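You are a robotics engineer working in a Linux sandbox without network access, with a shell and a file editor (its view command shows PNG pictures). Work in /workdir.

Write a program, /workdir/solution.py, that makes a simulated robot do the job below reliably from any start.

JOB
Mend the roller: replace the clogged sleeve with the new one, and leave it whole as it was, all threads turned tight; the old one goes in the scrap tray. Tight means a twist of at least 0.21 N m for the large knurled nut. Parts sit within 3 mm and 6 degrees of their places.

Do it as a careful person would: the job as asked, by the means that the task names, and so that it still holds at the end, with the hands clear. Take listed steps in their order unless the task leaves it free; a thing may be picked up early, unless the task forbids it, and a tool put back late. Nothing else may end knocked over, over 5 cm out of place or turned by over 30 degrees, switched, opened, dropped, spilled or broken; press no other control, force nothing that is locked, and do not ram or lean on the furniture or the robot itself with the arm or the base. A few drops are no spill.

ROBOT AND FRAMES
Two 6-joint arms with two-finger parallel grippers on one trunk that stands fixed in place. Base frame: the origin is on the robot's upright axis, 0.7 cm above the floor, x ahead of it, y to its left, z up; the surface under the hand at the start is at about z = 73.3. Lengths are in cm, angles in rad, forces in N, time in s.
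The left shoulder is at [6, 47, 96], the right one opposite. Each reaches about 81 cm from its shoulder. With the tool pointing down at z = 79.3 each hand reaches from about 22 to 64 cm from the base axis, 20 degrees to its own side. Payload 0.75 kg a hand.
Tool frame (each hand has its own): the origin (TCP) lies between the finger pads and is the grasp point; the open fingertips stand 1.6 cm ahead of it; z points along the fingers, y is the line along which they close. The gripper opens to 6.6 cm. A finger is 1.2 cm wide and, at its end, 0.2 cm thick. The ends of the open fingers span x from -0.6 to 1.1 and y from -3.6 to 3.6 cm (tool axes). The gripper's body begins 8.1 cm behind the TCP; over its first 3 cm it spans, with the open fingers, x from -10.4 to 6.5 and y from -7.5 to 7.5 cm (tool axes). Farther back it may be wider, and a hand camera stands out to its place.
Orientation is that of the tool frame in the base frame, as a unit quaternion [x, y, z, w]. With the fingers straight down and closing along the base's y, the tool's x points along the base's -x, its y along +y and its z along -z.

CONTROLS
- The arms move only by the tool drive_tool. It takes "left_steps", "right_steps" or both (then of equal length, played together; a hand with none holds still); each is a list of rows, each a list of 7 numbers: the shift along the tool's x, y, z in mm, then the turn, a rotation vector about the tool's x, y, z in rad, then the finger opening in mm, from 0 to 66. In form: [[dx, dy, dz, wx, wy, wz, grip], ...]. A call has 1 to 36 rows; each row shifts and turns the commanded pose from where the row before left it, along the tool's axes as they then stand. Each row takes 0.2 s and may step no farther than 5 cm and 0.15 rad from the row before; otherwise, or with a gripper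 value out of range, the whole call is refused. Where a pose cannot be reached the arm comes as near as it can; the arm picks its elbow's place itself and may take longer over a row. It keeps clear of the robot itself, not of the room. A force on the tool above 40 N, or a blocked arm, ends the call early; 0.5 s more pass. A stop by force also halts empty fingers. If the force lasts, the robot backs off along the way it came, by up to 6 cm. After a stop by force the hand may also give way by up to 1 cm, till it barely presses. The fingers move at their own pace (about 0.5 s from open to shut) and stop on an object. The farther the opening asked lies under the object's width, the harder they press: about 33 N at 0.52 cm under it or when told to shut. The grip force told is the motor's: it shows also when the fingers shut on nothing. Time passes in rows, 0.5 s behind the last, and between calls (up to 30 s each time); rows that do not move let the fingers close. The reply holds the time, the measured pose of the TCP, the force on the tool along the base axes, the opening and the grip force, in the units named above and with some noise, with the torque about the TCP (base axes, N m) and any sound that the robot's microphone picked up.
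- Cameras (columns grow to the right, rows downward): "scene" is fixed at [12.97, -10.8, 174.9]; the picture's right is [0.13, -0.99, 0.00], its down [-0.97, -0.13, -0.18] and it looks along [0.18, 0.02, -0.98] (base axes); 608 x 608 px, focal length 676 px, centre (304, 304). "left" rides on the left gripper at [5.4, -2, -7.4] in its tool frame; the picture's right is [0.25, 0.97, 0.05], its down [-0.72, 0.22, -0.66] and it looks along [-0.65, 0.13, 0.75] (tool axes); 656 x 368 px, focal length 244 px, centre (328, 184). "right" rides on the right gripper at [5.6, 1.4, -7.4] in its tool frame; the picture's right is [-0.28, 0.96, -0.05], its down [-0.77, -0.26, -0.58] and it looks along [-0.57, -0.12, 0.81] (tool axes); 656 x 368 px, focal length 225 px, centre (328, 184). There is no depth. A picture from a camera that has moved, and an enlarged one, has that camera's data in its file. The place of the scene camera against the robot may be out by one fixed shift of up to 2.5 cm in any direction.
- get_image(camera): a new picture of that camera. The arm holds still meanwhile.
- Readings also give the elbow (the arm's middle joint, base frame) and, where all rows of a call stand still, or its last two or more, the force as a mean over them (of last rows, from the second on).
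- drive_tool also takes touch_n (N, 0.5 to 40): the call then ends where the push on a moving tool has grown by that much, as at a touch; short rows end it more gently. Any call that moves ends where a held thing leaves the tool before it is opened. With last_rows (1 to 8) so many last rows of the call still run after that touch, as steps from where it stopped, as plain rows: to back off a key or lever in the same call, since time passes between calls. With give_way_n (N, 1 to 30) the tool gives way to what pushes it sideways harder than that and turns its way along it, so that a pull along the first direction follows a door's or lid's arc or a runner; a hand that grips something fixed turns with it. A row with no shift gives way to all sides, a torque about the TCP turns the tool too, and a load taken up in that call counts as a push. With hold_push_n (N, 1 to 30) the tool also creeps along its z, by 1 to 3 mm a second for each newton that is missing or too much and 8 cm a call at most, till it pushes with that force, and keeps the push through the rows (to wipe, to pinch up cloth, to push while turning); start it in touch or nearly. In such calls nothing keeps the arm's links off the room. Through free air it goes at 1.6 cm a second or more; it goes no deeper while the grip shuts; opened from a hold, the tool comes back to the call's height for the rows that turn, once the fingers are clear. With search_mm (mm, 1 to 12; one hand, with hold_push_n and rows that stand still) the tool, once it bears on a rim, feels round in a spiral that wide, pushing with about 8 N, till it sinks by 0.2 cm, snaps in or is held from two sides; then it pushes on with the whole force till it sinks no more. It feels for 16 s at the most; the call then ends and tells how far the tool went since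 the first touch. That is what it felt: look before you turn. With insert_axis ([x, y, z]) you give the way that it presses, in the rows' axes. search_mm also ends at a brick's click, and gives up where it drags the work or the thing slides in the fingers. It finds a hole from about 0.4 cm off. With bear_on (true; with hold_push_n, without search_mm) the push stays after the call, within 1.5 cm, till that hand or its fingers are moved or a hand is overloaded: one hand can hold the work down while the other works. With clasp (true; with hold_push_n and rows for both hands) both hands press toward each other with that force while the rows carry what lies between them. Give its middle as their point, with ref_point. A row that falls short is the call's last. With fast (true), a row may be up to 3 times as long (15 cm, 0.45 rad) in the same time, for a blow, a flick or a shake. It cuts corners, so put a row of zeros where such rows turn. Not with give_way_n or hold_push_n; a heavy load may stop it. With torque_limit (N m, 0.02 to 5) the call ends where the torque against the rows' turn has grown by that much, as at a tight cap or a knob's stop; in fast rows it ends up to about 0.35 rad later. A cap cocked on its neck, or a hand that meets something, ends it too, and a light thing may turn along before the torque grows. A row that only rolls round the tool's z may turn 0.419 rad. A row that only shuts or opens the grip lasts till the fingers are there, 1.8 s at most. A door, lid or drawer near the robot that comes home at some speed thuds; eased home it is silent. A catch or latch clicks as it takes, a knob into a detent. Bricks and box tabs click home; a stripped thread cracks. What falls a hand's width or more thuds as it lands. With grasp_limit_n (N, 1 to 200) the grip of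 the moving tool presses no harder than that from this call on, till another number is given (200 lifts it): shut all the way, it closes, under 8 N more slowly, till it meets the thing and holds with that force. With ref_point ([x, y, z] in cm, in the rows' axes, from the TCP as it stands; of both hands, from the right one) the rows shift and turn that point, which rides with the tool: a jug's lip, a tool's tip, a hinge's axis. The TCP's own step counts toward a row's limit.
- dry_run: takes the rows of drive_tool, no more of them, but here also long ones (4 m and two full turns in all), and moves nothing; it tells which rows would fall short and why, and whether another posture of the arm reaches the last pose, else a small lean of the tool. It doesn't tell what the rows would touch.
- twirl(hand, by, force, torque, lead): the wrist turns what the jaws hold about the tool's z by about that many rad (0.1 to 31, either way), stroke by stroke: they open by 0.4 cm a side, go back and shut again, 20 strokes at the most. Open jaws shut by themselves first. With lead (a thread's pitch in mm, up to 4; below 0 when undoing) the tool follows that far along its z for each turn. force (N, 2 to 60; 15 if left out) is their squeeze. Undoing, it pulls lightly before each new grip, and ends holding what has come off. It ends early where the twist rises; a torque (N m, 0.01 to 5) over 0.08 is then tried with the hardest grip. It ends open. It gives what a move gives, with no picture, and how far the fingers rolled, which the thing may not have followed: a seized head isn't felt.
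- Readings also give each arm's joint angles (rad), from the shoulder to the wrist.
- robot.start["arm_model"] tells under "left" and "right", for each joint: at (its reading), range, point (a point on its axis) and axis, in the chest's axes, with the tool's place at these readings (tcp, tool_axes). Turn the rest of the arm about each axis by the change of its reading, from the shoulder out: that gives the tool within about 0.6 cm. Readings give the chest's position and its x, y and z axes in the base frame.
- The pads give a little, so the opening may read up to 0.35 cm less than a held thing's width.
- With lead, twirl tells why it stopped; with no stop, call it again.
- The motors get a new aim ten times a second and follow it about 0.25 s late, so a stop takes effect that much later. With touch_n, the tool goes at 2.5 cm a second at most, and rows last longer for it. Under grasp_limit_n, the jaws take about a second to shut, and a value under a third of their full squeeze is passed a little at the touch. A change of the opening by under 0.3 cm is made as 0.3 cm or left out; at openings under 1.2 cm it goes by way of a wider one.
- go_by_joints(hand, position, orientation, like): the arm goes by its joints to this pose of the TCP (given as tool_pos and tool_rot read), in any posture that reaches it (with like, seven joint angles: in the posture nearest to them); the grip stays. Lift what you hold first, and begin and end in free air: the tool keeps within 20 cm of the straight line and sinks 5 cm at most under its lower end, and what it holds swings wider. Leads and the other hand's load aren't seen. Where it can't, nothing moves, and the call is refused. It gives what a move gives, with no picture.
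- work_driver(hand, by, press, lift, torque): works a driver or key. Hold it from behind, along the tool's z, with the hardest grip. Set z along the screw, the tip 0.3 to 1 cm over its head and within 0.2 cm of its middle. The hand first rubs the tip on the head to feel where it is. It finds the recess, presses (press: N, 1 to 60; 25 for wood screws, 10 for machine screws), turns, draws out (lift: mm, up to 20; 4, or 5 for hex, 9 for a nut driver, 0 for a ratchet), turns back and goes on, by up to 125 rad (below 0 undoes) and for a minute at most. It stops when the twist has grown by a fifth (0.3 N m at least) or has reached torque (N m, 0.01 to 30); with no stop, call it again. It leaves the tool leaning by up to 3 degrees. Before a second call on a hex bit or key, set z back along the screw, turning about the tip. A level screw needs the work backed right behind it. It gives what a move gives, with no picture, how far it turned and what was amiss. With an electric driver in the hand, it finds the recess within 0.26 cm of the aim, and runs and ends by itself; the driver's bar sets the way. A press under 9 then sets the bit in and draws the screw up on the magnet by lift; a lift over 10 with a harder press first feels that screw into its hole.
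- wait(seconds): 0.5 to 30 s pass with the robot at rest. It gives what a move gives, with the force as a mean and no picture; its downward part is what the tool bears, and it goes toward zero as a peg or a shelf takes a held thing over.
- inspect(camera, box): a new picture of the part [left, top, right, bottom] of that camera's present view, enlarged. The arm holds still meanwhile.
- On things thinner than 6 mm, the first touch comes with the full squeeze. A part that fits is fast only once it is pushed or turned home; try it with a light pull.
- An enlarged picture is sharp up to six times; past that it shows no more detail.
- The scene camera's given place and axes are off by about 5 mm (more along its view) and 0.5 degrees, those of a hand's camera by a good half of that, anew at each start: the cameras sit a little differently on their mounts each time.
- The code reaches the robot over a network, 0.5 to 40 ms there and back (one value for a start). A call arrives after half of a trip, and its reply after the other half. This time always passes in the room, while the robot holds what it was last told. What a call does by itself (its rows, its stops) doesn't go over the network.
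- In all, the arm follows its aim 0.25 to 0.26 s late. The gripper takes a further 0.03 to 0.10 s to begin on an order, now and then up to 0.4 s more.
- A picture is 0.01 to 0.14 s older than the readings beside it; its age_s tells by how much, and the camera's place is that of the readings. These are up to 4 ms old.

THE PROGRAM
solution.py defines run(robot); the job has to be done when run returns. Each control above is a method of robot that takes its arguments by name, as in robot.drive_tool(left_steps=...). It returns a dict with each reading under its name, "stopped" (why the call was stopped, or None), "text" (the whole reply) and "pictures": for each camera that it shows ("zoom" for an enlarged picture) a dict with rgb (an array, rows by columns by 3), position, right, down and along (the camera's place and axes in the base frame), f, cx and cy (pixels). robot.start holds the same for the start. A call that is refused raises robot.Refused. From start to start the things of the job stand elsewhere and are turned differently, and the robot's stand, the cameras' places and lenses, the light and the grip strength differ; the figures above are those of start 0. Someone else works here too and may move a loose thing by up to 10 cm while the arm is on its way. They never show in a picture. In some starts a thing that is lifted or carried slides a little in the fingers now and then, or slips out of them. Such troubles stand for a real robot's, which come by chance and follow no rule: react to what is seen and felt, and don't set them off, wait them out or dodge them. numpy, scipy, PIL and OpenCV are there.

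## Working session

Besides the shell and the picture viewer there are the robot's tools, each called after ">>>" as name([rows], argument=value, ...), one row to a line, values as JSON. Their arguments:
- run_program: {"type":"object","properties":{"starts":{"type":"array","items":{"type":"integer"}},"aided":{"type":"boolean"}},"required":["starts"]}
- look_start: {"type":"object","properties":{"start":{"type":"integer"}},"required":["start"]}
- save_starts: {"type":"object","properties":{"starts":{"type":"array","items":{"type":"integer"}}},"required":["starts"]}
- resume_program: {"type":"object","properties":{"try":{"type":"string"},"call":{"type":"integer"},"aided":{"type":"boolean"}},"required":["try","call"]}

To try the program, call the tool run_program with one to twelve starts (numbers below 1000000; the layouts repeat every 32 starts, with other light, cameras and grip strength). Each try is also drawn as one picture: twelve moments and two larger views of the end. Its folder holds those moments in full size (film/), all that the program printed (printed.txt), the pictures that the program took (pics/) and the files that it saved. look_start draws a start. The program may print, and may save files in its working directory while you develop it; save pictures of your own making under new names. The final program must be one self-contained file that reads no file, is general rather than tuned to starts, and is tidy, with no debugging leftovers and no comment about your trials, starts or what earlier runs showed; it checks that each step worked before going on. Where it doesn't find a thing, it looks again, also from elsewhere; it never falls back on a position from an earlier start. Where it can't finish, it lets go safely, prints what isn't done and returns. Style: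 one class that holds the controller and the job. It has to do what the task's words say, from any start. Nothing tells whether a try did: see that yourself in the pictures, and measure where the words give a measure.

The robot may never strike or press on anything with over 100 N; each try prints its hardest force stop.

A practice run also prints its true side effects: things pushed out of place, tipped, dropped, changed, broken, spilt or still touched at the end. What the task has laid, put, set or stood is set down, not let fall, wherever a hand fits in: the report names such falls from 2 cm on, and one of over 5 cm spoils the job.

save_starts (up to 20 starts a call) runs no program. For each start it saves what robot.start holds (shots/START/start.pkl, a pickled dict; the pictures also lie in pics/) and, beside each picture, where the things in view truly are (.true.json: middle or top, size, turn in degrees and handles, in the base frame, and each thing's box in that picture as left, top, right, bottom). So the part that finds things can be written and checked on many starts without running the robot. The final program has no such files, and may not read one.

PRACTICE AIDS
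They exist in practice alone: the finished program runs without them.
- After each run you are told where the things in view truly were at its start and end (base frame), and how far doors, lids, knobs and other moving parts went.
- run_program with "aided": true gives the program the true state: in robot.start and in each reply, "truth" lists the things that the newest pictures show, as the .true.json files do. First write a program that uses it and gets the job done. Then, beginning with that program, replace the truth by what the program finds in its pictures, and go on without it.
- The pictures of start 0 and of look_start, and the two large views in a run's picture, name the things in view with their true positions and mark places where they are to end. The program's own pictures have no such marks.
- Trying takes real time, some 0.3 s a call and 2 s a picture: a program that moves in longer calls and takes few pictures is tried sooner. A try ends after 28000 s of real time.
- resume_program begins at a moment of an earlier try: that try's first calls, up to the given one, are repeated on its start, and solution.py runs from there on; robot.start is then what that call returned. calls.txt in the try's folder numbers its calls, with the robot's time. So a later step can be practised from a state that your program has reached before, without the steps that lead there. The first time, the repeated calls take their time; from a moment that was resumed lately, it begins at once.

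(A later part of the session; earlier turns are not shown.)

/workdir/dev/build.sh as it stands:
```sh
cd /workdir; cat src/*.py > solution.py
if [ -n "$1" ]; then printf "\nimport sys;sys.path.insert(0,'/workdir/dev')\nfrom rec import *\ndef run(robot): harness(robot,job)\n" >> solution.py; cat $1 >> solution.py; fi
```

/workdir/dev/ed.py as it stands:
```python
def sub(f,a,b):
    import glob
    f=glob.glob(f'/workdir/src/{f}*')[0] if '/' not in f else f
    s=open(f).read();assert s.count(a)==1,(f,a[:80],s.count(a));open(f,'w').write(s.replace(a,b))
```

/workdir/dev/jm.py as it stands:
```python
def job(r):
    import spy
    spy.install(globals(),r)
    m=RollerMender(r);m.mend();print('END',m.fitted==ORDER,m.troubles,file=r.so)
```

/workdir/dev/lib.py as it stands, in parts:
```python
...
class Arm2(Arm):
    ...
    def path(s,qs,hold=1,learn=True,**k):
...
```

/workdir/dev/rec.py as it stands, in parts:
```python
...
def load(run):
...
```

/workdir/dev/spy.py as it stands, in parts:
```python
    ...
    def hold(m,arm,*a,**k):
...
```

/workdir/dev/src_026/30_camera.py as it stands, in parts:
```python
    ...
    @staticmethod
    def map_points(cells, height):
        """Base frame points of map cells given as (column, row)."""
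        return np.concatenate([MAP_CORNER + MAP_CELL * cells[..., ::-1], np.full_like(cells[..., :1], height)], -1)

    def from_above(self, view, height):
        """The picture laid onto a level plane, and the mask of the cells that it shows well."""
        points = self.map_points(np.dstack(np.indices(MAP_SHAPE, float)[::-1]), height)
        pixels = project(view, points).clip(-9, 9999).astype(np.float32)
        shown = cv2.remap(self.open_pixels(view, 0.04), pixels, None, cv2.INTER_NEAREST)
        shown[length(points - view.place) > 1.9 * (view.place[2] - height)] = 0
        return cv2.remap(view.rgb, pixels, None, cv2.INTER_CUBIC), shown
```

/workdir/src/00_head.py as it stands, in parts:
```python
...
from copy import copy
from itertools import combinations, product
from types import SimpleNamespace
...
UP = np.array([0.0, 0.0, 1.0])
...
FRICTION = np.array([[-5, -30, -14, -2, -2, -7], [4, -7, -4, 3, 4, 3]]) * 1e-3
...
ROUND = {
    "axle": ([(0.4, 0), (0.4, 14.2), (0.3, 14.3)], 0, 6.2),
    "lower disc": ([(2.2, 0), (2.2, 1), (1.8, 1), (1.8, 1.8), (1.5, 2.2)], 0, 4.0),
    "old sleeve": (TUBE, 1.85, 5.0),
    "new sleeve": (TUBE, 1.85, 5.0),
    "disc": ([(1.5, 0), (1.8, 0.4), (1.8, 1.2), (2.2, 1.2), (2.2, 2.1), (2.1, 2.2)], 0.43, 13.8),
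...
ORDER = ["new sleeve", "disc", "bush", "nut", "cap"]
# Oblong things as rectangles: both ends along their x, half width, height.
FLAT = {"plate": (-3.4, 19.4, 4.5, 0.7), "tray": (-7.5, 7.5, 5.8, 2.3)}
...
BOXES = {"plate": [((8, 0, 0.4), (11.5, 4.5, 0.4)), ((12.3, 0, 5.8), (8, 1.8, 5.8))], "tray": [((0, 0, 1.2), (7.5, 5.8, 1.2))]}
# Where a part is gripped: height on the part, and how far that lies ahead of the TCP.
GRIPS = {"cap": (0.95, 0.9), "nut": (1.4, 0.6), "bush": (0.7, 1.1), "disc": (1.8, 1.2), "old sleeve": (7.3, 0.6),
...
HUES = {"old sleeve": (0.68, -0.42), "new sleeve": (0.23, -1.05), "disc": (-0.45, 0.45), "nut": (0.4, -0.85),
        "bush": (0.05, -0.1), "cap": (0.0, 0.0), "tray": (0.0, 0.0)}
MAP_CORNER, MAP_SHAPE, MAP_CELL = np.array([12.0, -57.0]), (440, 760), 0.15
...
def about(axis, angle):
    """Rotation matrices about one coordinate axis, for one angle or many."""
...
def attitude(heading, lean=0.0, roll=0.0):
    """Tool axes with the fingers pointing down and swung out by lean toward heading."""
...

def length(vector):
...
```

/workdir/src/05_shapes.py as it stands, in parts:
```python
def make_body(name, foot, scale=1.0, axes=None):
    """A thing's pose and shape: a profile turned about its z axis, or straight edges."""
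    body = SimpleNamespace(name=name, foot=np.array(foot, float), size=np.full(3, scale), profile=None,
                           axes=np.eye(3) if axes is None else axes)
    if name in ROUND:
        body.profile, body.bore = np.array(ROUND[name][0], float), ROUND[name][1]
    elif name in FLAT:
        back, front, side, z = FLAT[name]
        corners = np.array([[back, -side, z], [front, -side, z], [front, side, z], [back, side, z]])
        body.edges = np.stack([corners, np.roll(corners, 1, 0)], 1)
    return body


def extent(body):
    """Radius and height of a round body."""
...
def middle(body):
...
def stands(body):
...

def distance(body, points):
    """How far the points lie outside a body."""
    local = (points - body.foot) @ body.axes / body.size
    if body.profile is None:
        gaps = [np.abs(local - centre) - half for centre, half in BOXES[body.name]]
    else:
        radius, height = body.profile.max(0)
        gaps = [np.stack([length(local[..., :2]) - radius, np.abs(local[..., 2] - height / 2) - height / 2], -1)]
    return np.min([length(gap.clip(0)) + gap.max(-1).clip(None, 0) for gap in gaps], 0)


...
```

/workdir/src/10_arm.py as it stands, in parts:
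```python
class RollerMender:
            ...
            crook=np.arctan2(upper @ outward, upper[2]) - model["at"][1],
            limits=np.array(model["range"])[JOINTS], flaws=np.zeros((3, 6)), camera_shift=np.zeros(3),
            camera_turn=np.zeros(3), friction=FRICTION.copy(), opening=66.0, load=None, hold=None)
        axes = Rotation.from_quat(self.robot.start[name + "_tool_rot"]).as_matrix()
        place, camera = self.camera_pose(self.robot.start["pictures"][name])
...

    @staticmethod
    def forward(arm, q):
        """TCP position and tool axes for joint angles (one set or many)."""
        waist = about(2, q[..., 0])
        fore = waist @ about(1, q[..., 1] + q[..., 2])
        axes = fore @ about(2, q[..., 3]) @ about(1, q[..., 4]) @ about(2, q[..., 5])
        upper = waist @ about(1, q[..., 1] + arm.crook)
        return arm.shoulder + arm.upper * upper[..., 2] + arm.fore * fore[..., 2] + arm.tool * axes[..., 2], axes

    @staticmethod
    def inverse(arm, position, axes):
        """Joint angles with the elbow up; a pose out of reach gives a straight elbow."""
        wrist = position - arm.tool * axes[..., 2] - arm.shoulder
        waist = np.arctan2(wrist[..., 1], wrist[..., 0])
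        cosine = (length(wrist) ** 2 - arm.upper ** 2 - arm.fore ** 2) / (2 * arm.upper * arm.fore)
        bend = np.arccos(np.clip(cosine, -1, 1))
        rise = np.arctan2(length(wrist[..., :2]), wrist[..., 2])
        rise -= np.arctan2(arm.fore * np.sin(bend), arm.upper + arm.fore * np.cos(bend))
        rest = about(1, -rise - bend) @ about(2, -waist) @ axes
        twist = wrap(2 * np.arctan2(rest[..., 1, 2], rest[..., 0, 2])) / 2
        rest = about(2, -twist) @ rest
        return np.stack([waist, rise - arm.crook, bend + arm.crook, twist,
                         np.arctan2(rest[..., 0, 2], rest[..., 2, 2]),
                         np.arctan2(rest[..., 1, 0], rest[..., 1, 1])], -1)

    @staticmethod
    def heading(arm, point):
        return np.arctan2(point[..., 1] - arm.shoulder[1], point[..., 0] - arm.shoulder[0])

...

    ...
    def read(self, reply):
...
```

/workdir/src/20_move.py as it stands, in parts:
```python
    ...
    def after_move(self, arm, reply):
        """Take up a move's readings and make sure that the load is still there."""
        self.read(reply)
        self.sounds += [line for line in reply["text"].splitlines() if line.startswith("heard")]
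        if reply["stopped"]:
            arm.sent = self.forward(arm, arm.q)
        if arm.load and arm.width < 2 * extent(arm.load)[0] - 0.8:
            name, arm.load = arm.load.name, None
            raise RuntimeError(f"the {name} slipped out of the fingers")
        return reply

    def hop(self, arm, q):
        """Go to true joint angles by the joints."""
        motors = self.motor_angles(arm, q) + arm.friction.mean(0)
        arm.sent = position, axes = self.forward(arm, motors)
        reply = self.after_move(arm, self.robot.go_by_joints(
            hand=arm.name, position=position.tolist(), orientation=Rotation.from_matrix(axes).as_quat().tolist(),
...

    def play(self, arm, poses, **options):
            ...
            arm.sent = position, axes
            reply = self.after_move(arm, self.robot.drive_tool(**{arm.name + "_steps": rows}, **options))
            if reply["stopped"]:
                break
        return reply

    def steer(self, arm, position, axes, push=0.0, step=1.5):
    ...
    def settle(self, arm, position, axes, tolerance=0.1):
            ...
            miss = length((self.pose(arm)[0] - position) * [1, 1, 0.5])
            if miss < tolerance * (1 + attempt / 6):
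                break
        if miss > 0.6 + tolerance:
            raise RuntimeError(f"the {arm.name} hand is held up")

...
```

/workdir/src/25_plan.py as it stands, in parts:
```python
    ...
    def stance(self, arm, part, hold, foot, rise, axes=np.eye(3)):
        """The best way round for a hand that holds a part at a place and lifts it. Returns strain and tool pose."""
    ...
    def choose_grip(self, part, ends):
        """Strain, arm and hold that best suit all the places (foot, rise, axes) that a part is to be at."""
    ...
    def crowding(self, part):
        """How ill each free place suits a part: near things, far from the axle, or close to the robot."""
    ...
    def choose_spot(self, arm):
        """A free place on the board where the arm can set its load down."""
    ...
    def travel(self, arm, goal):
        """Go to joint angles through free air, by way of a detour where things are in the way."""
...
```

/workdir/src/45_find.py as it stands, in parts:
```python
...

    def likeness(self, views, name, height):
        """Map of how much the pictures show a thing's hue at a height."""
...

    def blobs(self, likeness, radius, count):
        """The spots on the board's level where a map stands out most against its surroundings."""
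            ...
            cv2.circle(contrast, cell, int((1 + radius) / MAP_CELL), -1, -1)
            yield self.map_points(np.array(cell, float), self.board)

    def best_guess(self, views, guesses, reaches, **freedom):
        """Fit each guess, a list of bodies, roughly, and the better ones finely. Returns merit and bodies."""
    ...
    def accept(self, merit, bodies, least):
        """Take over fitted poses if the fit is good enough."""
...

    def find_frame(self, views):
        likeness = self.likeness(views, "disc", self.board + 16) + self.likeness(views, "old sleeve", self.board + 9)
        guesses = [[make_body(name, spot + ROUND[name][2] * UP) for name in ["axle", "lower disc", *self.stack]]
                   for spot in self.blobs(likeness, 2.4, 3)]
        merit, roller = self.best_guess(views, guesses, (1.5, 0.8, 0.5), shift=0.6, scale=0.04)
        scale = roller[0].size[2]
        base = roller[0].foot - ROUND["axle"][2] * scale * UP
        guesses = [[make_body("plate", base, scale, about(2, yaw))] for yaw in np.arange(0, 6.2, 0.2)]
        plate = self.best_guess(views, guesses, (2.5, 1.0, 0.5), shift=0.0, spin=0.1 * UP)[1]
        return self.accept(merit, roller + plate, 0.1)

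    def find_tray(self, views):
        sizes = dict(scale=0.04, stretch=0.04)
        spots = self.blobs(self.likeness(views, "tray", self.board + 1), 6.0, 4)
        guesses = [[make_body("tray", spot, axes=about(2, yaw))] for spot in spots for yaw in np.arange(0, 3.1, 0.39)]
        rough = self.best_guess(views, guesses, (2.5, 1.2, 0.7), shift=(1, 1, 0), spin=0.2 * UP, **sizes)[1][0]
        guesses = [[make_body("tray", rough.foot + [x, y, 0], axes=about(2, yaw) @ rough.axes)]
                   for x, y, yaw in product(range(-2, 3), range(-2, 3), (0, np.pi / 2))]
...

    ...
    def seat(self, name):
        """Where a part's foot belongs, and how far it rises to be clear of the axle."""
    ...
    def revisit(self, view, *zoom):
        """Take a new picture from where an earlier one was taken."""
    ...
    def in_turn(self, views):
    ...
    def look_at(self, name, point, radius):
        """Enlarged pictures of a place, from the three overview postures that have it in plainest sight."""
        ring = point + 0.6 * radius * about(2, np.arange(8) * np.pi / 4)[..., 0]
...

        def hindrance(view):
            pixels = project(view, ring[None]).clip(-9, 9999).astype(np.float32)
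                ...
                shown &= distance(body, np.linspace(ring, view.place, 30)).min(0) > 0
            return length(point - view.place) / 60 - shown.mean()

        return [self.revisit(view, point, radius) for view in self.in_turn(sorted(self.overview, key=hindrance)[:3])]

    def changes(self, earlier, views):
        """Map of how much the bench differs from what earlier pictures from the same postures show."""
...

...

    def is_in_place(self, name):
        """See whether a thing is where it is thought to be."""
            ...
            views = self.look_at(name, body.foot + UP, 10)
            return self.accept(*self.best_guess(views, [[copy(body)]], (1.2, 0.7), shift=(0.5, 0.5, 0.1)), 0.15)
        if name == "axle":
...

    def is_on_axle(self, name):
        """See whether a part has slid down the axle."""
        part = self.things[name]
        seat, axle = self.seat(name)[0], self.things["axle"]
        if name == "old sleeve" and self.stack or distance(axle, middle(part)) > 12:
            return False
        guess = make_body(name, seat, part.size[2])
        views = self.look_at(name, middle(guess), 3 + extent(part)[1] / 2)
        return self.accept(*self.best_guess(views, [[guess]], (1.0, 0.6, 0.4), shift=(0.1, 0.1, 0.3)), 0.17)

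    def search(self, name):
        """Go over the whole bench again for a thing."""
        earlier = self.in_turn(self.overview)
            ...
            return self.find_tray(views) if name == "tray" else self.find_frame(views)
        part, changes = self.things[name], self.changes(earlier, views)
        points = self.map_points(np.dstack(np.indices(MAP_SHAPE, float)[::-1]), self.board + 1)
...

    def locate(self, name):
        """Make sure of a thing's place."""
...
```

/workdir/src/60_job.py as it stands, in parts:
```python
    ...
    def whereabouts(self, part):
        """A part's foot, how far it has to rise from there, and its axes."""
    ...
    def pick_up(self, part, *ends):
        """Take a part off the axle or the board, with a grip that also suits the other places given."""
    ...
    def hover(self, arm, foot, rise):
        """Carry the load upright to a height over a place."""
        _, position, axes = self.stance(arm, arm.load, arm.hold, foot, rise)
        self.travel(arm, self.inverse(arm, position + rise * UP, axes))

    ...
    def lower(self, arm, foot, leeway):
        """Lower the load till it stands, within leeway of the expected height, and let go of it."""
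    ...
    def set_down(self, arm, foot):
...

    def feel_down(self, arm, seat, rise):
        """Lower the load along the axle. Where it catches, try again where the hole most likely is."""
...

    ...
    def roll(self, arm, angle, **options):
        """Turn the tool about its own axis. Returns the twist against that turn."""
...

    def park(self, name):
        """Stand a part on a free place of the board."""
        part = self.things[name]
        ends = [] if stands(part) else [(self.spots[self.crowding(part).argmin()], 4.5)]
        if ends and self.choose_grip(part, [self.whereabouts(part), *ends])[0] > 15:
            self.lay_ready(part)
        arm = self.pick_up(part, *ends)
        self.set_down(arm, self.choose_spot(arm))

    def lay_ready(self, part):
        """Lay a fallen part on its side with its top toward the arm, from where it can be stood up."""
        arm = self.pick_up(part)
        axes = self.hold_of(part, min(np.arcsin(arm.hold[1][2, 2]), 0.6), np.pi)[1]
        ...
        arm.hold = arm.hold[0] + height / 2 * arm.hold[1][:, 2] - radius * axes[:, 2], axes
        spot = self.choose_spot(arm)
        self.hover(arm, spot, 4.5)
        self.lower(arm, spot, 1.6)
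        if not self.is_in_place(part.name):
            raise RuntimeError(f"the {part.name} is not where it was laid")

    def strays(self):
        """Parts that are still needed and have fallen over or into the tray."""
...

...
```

```bash
cd /workdir && export OMP_NUM_THREADS=1 OPENBLAS_NUM_THREADS=1 && rm -rf dev/src_030 && cp -r src dev/src_030 && cat > dev/e4.py <<'E'
import sys,glob,re;sys.path.insert(0,'dev')
from ed import sub
def between(f,a,b,new):
    f=glob.glob(f'/workdir/src/{f}*')[0];s=open(f).read();i=s.index(a);j=s.index(b,i);open(f,'w').write(s[:i]+new+s[j:])
between('00','# Oblong things','# Where a part is gripped','''TRAY_RIM = np.array([[-7.5, -5.8, 2.3], [7.5, -5.8, 2.3], [7.5, 5.8, 2.3], [-7.5, 5.8, 2.3]])
# The room that the tray and the roller's stand with the handle take up, as boxes: middle, half size.
BOXES = {"tray": [((0, 0, 1.2), (7.5, 5.8, 1.2))],
         "stand": [((8, 0, 0.4), (11.5, 4.5, 0.4)), ((12.3, 0, 5.8), (8, 2, 5.8))]}
''')
sub('00','"tray": (0.0, 0.0)}','"tray": (0.0, 0.0), "handle": (1.0, -0.1)}')
sub('00','combinations, product','combinations, product, zip_longest')
between('05','    elif name in FLAT','    return body','''    elif name == "tray":
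        body.edges = np.stack([TRAY_RIM, np.roll(TRAY_RIM, 1, 0)], 1)
''')
sub('05','def make_body(','''def map_points(cells, height):
    """Base frame points of cells of the bench's map, given as (column, row)."""
    return np.concatenate([MAP_CORNER + MAP_CELL * cells[..., ::-1], np.full_like(cells[..., :1], height)], -1)


def map_grid(height):
    return map_points(np.dstack(np.indices(MAP_SHAPE, float)[::-1]), height)


def make_body(''')
sub('05','def distance(','''def lowest(body):
    """Height of a round body's lowest point."""
    return body.foot[2] + body.size[2] * np.min(body.profile @ [-length(body.axes[:2, 2]), body.axes[2, 2]])


def distance(''')
between('30','    @staticmethod\n    def map_points','    def from_above','')
between('45','    def likeness','    def blobs','''    def likeness(self, views, name, height, earlier=()):
        """Map of how much the pictures show a thing's hue at a height, and differ from earlier ones if given."""
        total, count = np.zeros(MAP_SHAPE, np.float32), np.full(MAP_SHAPE, 3.0 if earlier else 0.5, np.float32)
        for view, old_view in zip_longest(views, earlier):
            picture, shown = self.from_above(view, height)
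            level = np.log(picture + np.float32(6))
            alike = np.exp(-(length(level[..., ::2] - level[..., 1:2] - HUES[name]) / 0.35) ** 2)
            if old_view:
                old_picture, was_shown = self.from_above(old_view, height)
                now, then = (cv2.GaussianBlur(np.log(each + np.float32(12)), (0, 0), 1) for each in (picture, old_picture))
                change = now - now.clip(cv2.erode(then, np.ones((5, 5))), cv2.dilate(then, np.ones((5, 5))))
                alike, shown = (0.2 + alike) * np.tanh(2 * length(change)), shown * was_shown
            total += shown * alike
            count += shown
        return total / count

''')
between('45','    def find_frame','    def find_tray','''    def find_frame(self, views):
        """Find the axle by what is on it, and the stand's direction by the red handle."""
        scale = self.things["axle"].size[2] if self.measured else 1.0
        marks = [("disc", 16 if "disc" in self.stack else 5.5)] + [(sleeve, 9) for sleeve in self.stack[:1]]
        likeness = sum(self.likeness(views, name, self.board + height) for name, height in marks)
        guesses = [[make_body(name, spot + ROUND[name][2] * scale * UP, scale) for name in ["axle", "lower disc", *self.stack]]
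                   for spot in self.blobs(likeness, 2.4, 3)]
        merit, roller = self.best_guess(views, guesses, (1.5, 0.8, 0.5), shift=0.6, scale=0.04 * (not self.measured))
        scale = roller[0].size[2]
        base = roller[0].foot - ROUND["axle"][2] * scale * UP
        ways = about(2, np.arange(0, 2 * np.pi, 0.03))
        cells = ((base + np.arange(8, 17, 0.5)[:, None, None] * ways[..., 0])[..., :2] - MAP_CORNER) / MAP_CELL
        handle = cv2.blur(self.likeness(views, "handle", base[2] + 10), (9, 9))
        way = ways[cv2.remap(handle, np.float32(cells[..., ::-1]), None, cv2.INTER_LINEAR).mean(0).argmax()]
        return self.accept(merit, roller + [make_body("stand", base, scale, way)], 0.1)

''')
sub('45','''        def hindrance(view):''','''        chosen = []

        def hindrance(view):''')
sub('45',''' > 0.5]

        chosen''',''' > 0.5]
        chosen''')
sub('45','''            return length(point - view.place) / 60 - shown.mean()

        return [self.revisit(view, point, radius) for view in self.in_turn(sorted(self.overview, key=hindrance)[:3])]
''','''            repeats = sum(2 * np.exp(-length(view.place - other.place) / 3) for other in chosen)
            return length(point - view.place) / 60 - shown.mean() + repeats

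        for _ in range(3):
            chosen.append(min(self.overview, key=hindrance))
        return [self.revisit(view, point, radius) for view in self.in_turn(chosen)]
''')
sub('45','from the three overview postures that have it in plainest sight','from three overview postures that lie apart and have it in plain sight')
between('45','    def changes(','    def is_in_place','''    @staticmethod
    def resting_poses(part, spot, upright):
        """A part standing near a spot, or else fallen over in all the ways that it can."""
        radius, height = extent(part)
        poses = [(0.0, 0.0)]
        if not upright:
            alike_ends = part.profile[0, 0] == part.profile[-1, 0]
            poses = list(product([np.pi / 2], 1.77 + np.arange(0, 3.1 if alike_ends else 6.2, 0.39)))
            if part.name in ("disc", "nut"):
                poses += [(np.pi, 0.0), *product([1.0], np.arange(0, 6.2, 0.52))]
        for (tilt, yaw), slide in product(poses, (-3, 0, 3) if height > 3 * radius and not upright else [0]):
            axes = about(2, yaw) @ about(1, tilt)
            body = make_body(part.name, spot + (slide - height / 2) * axes[:, 2], part.size[2], axes)
            body.foot += (spot[2] - lowest(body)) * UP
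            yield [body]

    def recognise(self, part, spot):
        """See whether a part rests near a spot, and how."""
        radius, height = extent(part)
        views = self.look_at(part.name, spot + height / 3 * UP, radius + 2 + height / 3)
        found = []
        for upright in (True, False):
            merit, bodies = self.best_guess(views, self.resting_poses(part, spot, upright), (0.8 + height / 5, 0.6, 0.4),
                                            shift=(0.8, 0.8, 0.4), spin=0.1 * (not upright))
            found.append(((merit + 0.02 * upright) * (abs(lowest(bodies[0]) - self.board) < 1.4), bodies))
        return self.accept(*max(found, key=lambda each: each[0]), 0.23)

''')
sub('45','shift=(0.5, 0.5, 0.1)), 0.15)','shift=(0.5, 0.5, 0.1)), 0.25)')
sub('45','''        seat, axle = self.seat(name)[0], self.things["axle"]
        if name == "old sleeve" and self.stack or distance(axle, middle(part)) > 12:
            return False
        guess = make_body(name, seat, part.size[2])
''','''        its_turn = len(self.stack) == (ORDER.index(name) if name in ORDER else 0)
        if not its_turn or distance(self.things["axle"], middle(part)) > 12:
            return False
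        guess = make_body(name, self.seat(name)[0], part.size[2])
''')
between('45','        part, changes = ','    def locate(','''        part = self.things[name]
        radius, height = extent(part)
        level = self.board + min(radius, height / 2)
        likeness = self.likeness(views, name, level, earlier)
        for body in self.things.values():
            if body.profile is not None and body.name not in self.doubtful:
                likeness[distance(body, map_grid(level)) < 0.7] = 0
        return any(self.recognise(part, spot) for spot in self.blobs(likeness, radius + 0.2, 5))

''')
for f in glob.glob('src/*.py'):
    s=open(f).read();s=s.replace('"plate"','"stand"')
    s=re.sub(r'self\.map_points\(np\.dstack\(np\.indices\(MAP_SHAPE, float\)\[::-1\]\), ',r'map_grid(',s).replace('self.map_points','map_points')
    open(f,'w').write(s)
E
python3 dev/e4.py && sh dev/build.sh && python3 -c "import solution" && time python3 dev/rs.py 028_start6 '030_start*' 2>&1 | tail -120
```

```text
028_start6 565 new sleeve off 9.5 tilt 0 -> False 0.01 t0 e9.4 z4.0 | 0.09 t94 e9.3 z2.1
028_start6 581 SEARCH new sleeve z80 [ 0.3 47.4  3.9  3.9  3.6]
028_start6 661 new sleeve off 9.9 tilt 0 -> False 0.01 t0 e7.9 z5.8 | 0.06 t90 e9.2 z3.3
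028_start6 677 new sleeve off 1.3 tilt 0 -> True 0.39 t0 e0.1 z4.9 | 0.11 t90 e1.5 z2.2
028_start6 1151 cap off 0.2 tilt 0 -> True 0.47 t0 e0.1 z0.7 | 0.24 t88 e0.2 z0.8
028_start6 1212 cap off 0.1 tilt 0 -> True 0.44 t0 e0.1 z0.7 | 0.23 t90 e0.2 z0.9
028_start6 1280 cap off 0.1 tilt 0 -> True 0.45 t0 e0.1 z0.7 | 0.22 t90 e0.2 z0.9
028_start6 1338 cap off 0.1 tilt 0 -> True 0.46 t0 e0.1 z0.8 | 0.23 t90 e0.2 z0.9
028_start6 1409 cap off 0.1 tilt 0 -> True 0.46 t0 e0.1 z0.7 | 0.22 t90 e0.1 z0.8
028_start6 1482 cap off 0.1 tilt 0 -> True 0.40 t0 e0.1 z0.7 | 0.24 t89 e0.2 z0.9
028_start6 1554 cap off 0.1 tilt 0 -> True 0.47 t0 e0.1 z0.7 | 0.22 t89 e0.2 z0.8
028_start6 1625 cap off 0.1 tilt 0 -> True 0.43 t0 e0.1 z0.7 | 0.23 t89 e0.2 z0.9
028_start6 1693 cap off 0.1 tilt 0 -> True 0.46 t0 e0.1 z0.8 | 0.23 t90 e0.1 z0.9
028_start6 1766 cap off 0.1 tilt 0 -> True 0.39 t0 e0.1 z0.7 | 0.22 t90 e0.2 z0.9
030_start12 141 cap off 0.1 tilt 0 -> True 0.45 t0 e0.1 z0.8 | 0.21 t97 e0.0 z0.3
030_start12 363 nut off 0.1 tilt 0 -> True 0.40 t0 e0.1 z0.9 | 0.16 t59 e0.2 z1.1
030_start12 447 bush off 0.1 tilt 0 -> True 0.35 t0 e0.1 z0.6 | 0.11 t101 e0.2 z0.1
030_start12 552 disc off 0.1 tilt 180 -> True 0.49 t0 e0.2 z1.0 | 0.40 t2 e0.1 z1.0
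030_start12 628 old sleeve off 0.4 tilt 0 -> True 0.33 t0 e0.3 z5.2 | 0.08 t89 e2.2 z1.3
030_start13 149 cap off 0.0 tilt 0 -> True 0.36 t0 e0.4 z0.7 | 0.25 t101 e0.2 z0.8
030_start13 204 cap off 0.6 tilt 90 -> True 0.13 t0 e0.2 z1.0 | 0.47 t90 e0.3 z1.3
030_start13 480 nut off 0.1 tilt 0 -> True 0.38 t0 e0.3 z1.3 | 0.17 t55 e0.5 z1.6
030_start13 601 bush off 0.1 tilt 0 -> True 0.31 t0 e0.3 z0.9 | 0.10 t98 e0.1 z1.1
030_start13 708 disc off 14.2 tilt 148 -> False 0.01 t0 e13.7 z0.8 | 0.04 t64 e14.2 z1.9
030_start13 726 SEARCH disc z75 [ 0.8  3.3  3.1 47.7  2.7]
030_start13 803 disc off 2.2 tilt 148 -> False 0.04 t0 e2.7 z0.7 | 0.12 t84 e1.9 z1.4
030_start13 824 disc off 1.5 tilt 148 -> True 0.14 t0 e0.2 z1.0 | 0.30 t33 e0.5 z1.1
030_start14 147 cap off 0.1 tilt 0 -> True 0.51 t0 e0.1 z0.9 | 0.24 t77 e0.0 z1.1
030_start14 196 cap off 0.4 tilt 90 -> True 0.13 t0 e0.4 z0.5 | 0.54 t89 e0.2 z0.8
030_start14 497 nut off 0.2 tilt 0 -> True 0.46 t0 e0.1 z1.0 | 0.30 t27 e0.5 z1.2
030_start14 598 bush off 0.1 tilt 0 -> True 0.38 t0 e0.2 z0.5 | 0.10 t77 e0.2 z0.6
030_start14 704 disc off 37.7 tilt 114 -> False 0.02 t0 e37.3 z-0.0 | 0.06 t71 e37.9 z1.4
030_start14 719 SEARCH disc z76 [ 0.3  3.5  3.5 31.4 18.3]
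030_start14 793 disc off 1.9 tilt 114 -> True 0.04 t0 e1.9 z1.6 | 0.29 t66 e0.6 z1.3
030_start14 938 old sleeve off 7.5 tilt 90 -> False 0.01 t0 e8.5 z5.7 | 0.15 t95 e13.6 z1.5
030_start14 958 SEARCH old sleeve z77 [ 2.9  1.3  5.4 16.5  3.3]
030_start14 1038 old sleeve off 4.7 tilt 90 -> True 0.02 t0 e3.8 z5.2 | 0.40 t90 e0.1 z2.6
030_start14 1058 old sleeve off 1.8 tilt 90 -> True 0.02 t0 e4.9 z5.4 | 0.36 t90 e0.1 z2.7
030_start16 142 cap off 0.2 tilt 0 -> True 0.41 t0 e0.1 z1.2 | 0.23 t113 e0.2 z1.6
030_start16 205 cap off 1.0 tilt 90 -> True 0.15 t0 e0.1 z0.8 | 0.48 t89 e0.1 z1.1
030_start16 492 nut off 0.1 tilt 0 -> True 0.42 t0 e0.1 z1.3 | 0.16 t58 e0.2 z1.6
030_start16 592 bush off 0.1 tilt 0 -> True 0.38 t0 e0.1 z0.8 | 0.16 t62 e0.2 z0.9
030_start16 676 disc off 0.1 tilt 180 -> True 0.47 t0 e0.1 z1.4 | 0.17 t37 e0.4 z1.5
030_start16 769 old sleeve off 6.4 tilt 74 -> False 0.02 t0 e6.7 z5.8 | 0.21 t76 e0.2 z4.7
030_start16 788 SEARCH old sleeve z80 [3.5 3.1 2.9 2.4 6.7]
030_start16 864 old sleeve off 2.0 tilt 74 -> True 0.02 t0 e3.0 z5.5 | 0.30 t74 e0.2 z4.6
030_start17 151 cap off 7.6 tilt 90 -> False 0.04 t0 e8.4 z0.6 | 0.07 t96 e8.3 z1.4
030_start17 167 SEARCH cap z75 [ 0.2 43.3 45.1 41.7 38.7]
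030_start17 248 cap off 0.2 tilt 90 -> True 0.14 t0 e0.2 z1.1 | 0.42 t89 e0.1 z1.0
030_start17 500 nut off 0.3 tilt 0 -> True 0.44 t0 e0.0 z1.2 | 0.18 t65 e0.4 z1.5
030_start17 610 bush off 0.1 tilt 0 -> True 0.33 t0 e0.1 z0.8 | 0.11 t75 e0.3 z0.9
030_start17 699 disc off 0.1 tilt 180 -> True 0.45 t0 e0.1 z1.5 | 0.18 t26 e0.4 z1.4
030_start17 815 old sleeve off 15.1 tilt 96 -> False 0.03 t0 e14.2 z5.5 | 0.05 t79 e12.4 z1.3
030_start17 827 SEARCH old sleeve z77 [3.8 4.2 1.  3.3 4.6]
030_start17 907 old sleeve off 2.8 tilt 96 -> True 0.05 t0 e2.8 z5.4 | 0.31 t83 e0.1 z2.6
030_start18 174 cap off 0.2 tilt 0 -> True 0.40 t0 e0.1 z1.2 | 0.22 t101 e0.0 z1.1
030_start18 334 cap off 0.1 tilt 90 -> True 0.13 t0 e0.4 z1.0 | 0.45 t88 e0.3 z1.1
030_start18 600 nut off 0.4 tilt 0 -> True 0.42 t0 e0.2 z1.0 | 0.18 t62 e0.4 z1.3
030_start18 704 bush off 0.2 tilt 0 -> True 0.36 t0 e0.2 z0.6 | 0.10 t82 e0.2 z0.5
030_start18 787 disc off 0.1 tilt 180 -> True 0.36 t0 e0.3 z1.1 | 0.21 t17 e0.4 z1.1
030_start18 892 old sleeve off 0.1 tilt 0 -> True 0.39 t0 e0.1 z5.4 | 0.07 t100 e2.5 z0.9
030_start19 154 cap off 9.0 tilt 90 -> False 0.00 t0 e8.5 z0.9 | 0.01 t93 e8.6 z0.7
030_start19 169 SEARCH cap z77 [ 0.4 47.4 22.1 34.3 37.7]
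030_start19 240 cap off 0.3 tilt 90 -> True 0.12 t0 e0.2 z0.8 | 0.43 t90 e0.2 z0.7
030_start19 297 cap off 0.3 tilt 90 -> True 0.13 t0 e0.2 z0.7 | 0.52 t89 e0.2 z0.8
030_start19 548 nut off 4.6 tilt 180 -> False 0.03 t0 e4.6 z0.4 | 0.06 t105 e4.7 z-0.1
030_start19 563 SEARCH nut z77 [ 0.2 27.7 43.8 33.4 34.3]
030_start19 642 nut off 0.3 tilt 180 -> True 0.30 t0 e0.2 z0.1 | 0.29 t179 e0.2 z0.8
030_start19 750 bush off 0.1 tilt 0 -> True 0.39 t0 e0.1 z0.6 | 0.10 t89 e0.5 z0.3
030_start19 834 disc off 0.2 tilt 180 -> True 0.42 t0 e0.3 z1.0 | 0.30 t10 e0.2 z1.0
030_start19 919 old sleeve off 7.7 tilt 87 -> False 0.02 t0 e7.0 z6.1 | 0.07 t83 e11.0 z3.0
030_start19 937 SEARCH old sleeve z79 [4.  3.3 2.  2.1 6.5]
030_start19 1016 old sleeve off 4.0 tilt 87 -> True 0.02 t0 e3.8 z5.8 | 0.39 t87 e0.2 z3.0
030_start19 1036 old sleeve off 3.2 tilt 87 -> True 0.02 t0 e3.1 z4.4 | 0.33 t87 e0.1 z3.0
030_start19 1049 old sleeve off 13.3 tilt 87 -> False 0.04 t0 e15.6 z4.4 | 0.11 t103 e14.4 z2.6
030_start20 160 cap off 15.1 tilt 90 -> False 0.07 t0 e15.0 z0.9 | 0.07 t85 e15.1 z0.3
030_start20 178 SEARCH cap z6 [19.5 44.9 40.2 43.8 39.8]
030_start20 256 cap off 61.7 tilt 90 -> False 0.04 t0 e62.6 z1.9 | 0.10 t92 e61.9 z2.0
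030_start20 277 cap off 62.8 tilt 90 -> False 0.06 t0 e62.1 z2.0 | 0.11 t93 e62.5 z2.0
030_start20 295 cap off 41.1 tilt 90 -> False 0.02 t0 e40.6 z1.1 | 0.10 t90 e40.4 z0.5
030_start20 312 cap off 50.8 tilt 90 -> False 0.03 t0 e51.3 z1.0 | 0.19 t96 e49.6 z3.0
030_start20 377 cap off 49.1 tilt 90 -> False 0.11 t0 e47.8 z1.5 | 0.13 t105 e49.0 z2.1
030_start20 397 SEARCH cap z6 [44.8 50.8 19.9 39.8 19.5]
030_start20 467 cap off 36.2 tilt 90 -> False 0.03 t0 e36.5 z1.2 | 0.09 t95 e36.5 z-0.3
030_start20 480 cap off 32.2 tilt 90 -> False 0.05 t0 e30.9 z0.2 | 0.08 t94 e31.0 z1.6
030_start20 499 cap off 62.7 tilt 90 -> False 0.04 t0 e62.4 z1.8 | 0.10 t95 e62.9 z1.8
030_start20 518 cap off 46.9 tilt 90 -> False 0.08 t0 e47.0 z1.1 | 0.14 t99 e47.5 z0.7
030_start20 537 cap off 51.0 tilt 90 -> False 0.07 t0 e51.9 z1.5 | 0.21 t96 e49.0 z3.3
030_start20 599 cap off 49.2 tilt 90 -> False 0.11 t0 e47.8 z1.4 | 0.13 t107 e49.0 z2.0
real	1m47.968s
user	1m46.265s
sys	0m2.681s
```

```bash
cd /workdir && export OMP_NUM_THREADS=1 OPENBLAS_NUM_THREADS=1 && cat >> dev/ed.py <<'E'
def between(f,a,b,new):
    import glob
    f=glob.glob(f'/workdir/src/{f}*')[0];s=open(f).read();i=s.index(a);j=s.index(b,i);open(f,'w').write(s[:i]+new+s[j:])
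E
cat > dev/e5.py <<'E'
import sys,glob,re;sys.path.insert(0,'dev')
from ed import *
sub('45','''            found.append(((merit + 0.02 * upright) * (abs(lowest(bodies[0]) - self.board) < 1.4), bodies))
''','''            sunk = self.board - lowest(bodies[0])
            found.append(((merit + 0.02 * upright - 0.07 * max(sunk, 0)) * (abs(sunk) < 1.4), bodies))
''')
sub('20','''            raise RuntimeError(f"the {name} slipped out of the fingers")
        return reply
''','''            raise RuntimeError(f"the {name} slipped out of the fingers")
        if reply["stopped"] and "torque grew" not in reply["stopped"]:
            raise RuntimeError(f"the {arm.name} arm was stopped")
        return reply
''')
sub('20','''make sure that the load is still there''','''make sure that it ran through and that the load is still there''')
sub('20','''        reply = self.after_move(arm, self.robot.go_by_joints(''','''        self.after_move(arm, self.robot.go_by_joints(''')
sub('20','''        if reply["stopped"]:
            raise RuntimeError(f"the {arm.name} arm was stopped on its way")
''','')
sub('20','''            reply = self.after_move(arm, self.robot.drive_tool(**{arm.name + "_steps": rows}, **options))
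            if reply["stopped"]:
                break
        return reply
''','''            if self.after_move(arm, self.robot.drive_tool(**{arm.name + "_steps": rows}, **options))["stopped"]:
                break
''')
sub('20','''            if miss < tolerance * (1 + attempt / 6):
                break
        if miss > 0.6 + tolerance:
''','''            if miss < tolerance * (1 + attempt / 6) or miss * attempt > 2:
                break
        if miss > 0.6 + tolerance:
            arm.friction = FRICTION.copy()
''')
sub('60','''        _, position, axes = self.stance(arm, arm.load, arm.hold, foot, rise)
        self.travel(''','''        strain, position, axes = self.stance(arm, arm.load, arm.hold, foot, rise)
        if strain > 60:
            raise RuntimeError(f"the {arm.load.name} cannot be brought to its place as it is held")
        self.travel(''')
between('60','    def park(self','    def strays','''    def park(self, name):
        """Stand a part on a free place of the board; a fallen one may have to be laid another way first."""
        part = self.things[name]
        ends = [] if stands(part) else [(self.spots[self.crowding(part).argmin()], 4.5)]
        if ends and self.choose_grip(part, [self.whereabouts(part), *ends])[0] > 15:
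            self.put_aside(self.pick_up(part))
            if not self.is_in_place(name):
                raise RuntimeError(f"the {name} is not where it was laid")
        arm = self.pick_up(part, *ends)
        self.set_down(arm, self.choose_spot(arm))

''')
sub('60','''    def feel_down(''','''    def put_aside(self, arm):
        """Set the load on a free place: upright if the grip allows, else on its side with its top toward the arm."""
        if self.stance(arm, arm.load, arm.hold, self.choose_spot(arm), 4.5)[0] > 15:
            radius, height = extent(arm.load)
            axes = attitude(0.0, np.clip(np.arcsin(arm.hold[1][2, 2]), -0.65, 0.6), np.pi).T
            arm.hold = arm.hold[0] + height / 2 * arm.hold[1][:, 2] - radius * axes[:, 2], axes
        spot = self.choose_spot(arm)
        self.hover(arm, spot, 4.5)
        self.lower(arm, spot, 3.0)

    def feel_down(''')
sub('60','''            spot = self.choose_spot(arm)
            self.hover(arm, spot, 4.5)
            self.lower(arm, spot, 3.0)
        else:''','''            self.put_aside(arm)
        else:''')
s=open('src/45_find.py').read();open('src/45_find.py','w').write(s+'\n')
E
python3 dev/e5.py && sh dev/build.sh dev/jm.py && python3 -c "import solution" && grep -n "reply\b" src/20_move.py | head -20; grep -n "\.play(" src/*.py
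```

```text
3:    def after_move(self, arm, reply):
5:        self.read(reply)
6:        self.sounds += [line for line in reply["text"].splitlines() if line.startswith("heard")]
7:        if reply["stopped"]:
12:        if reply["stopped"] and "torque grew" not in reply["stopped"]:
14:        return reply
src/20_move.py:48:        self.play(arm, [self.forward(arm, command) for command in (*commands, commands[-1])])
src/20_move.py:78:        self.play(arm, [arm.sent] * 2, grasp_limit_n=200)
src/20_move.py:85:            self.play(arm, [arm.sent], grasp_limit_n=force)
src/60_job.py:182:        self.play(arm, [(position, axes @ spin) for spin in about(2, angles)], **options)
```

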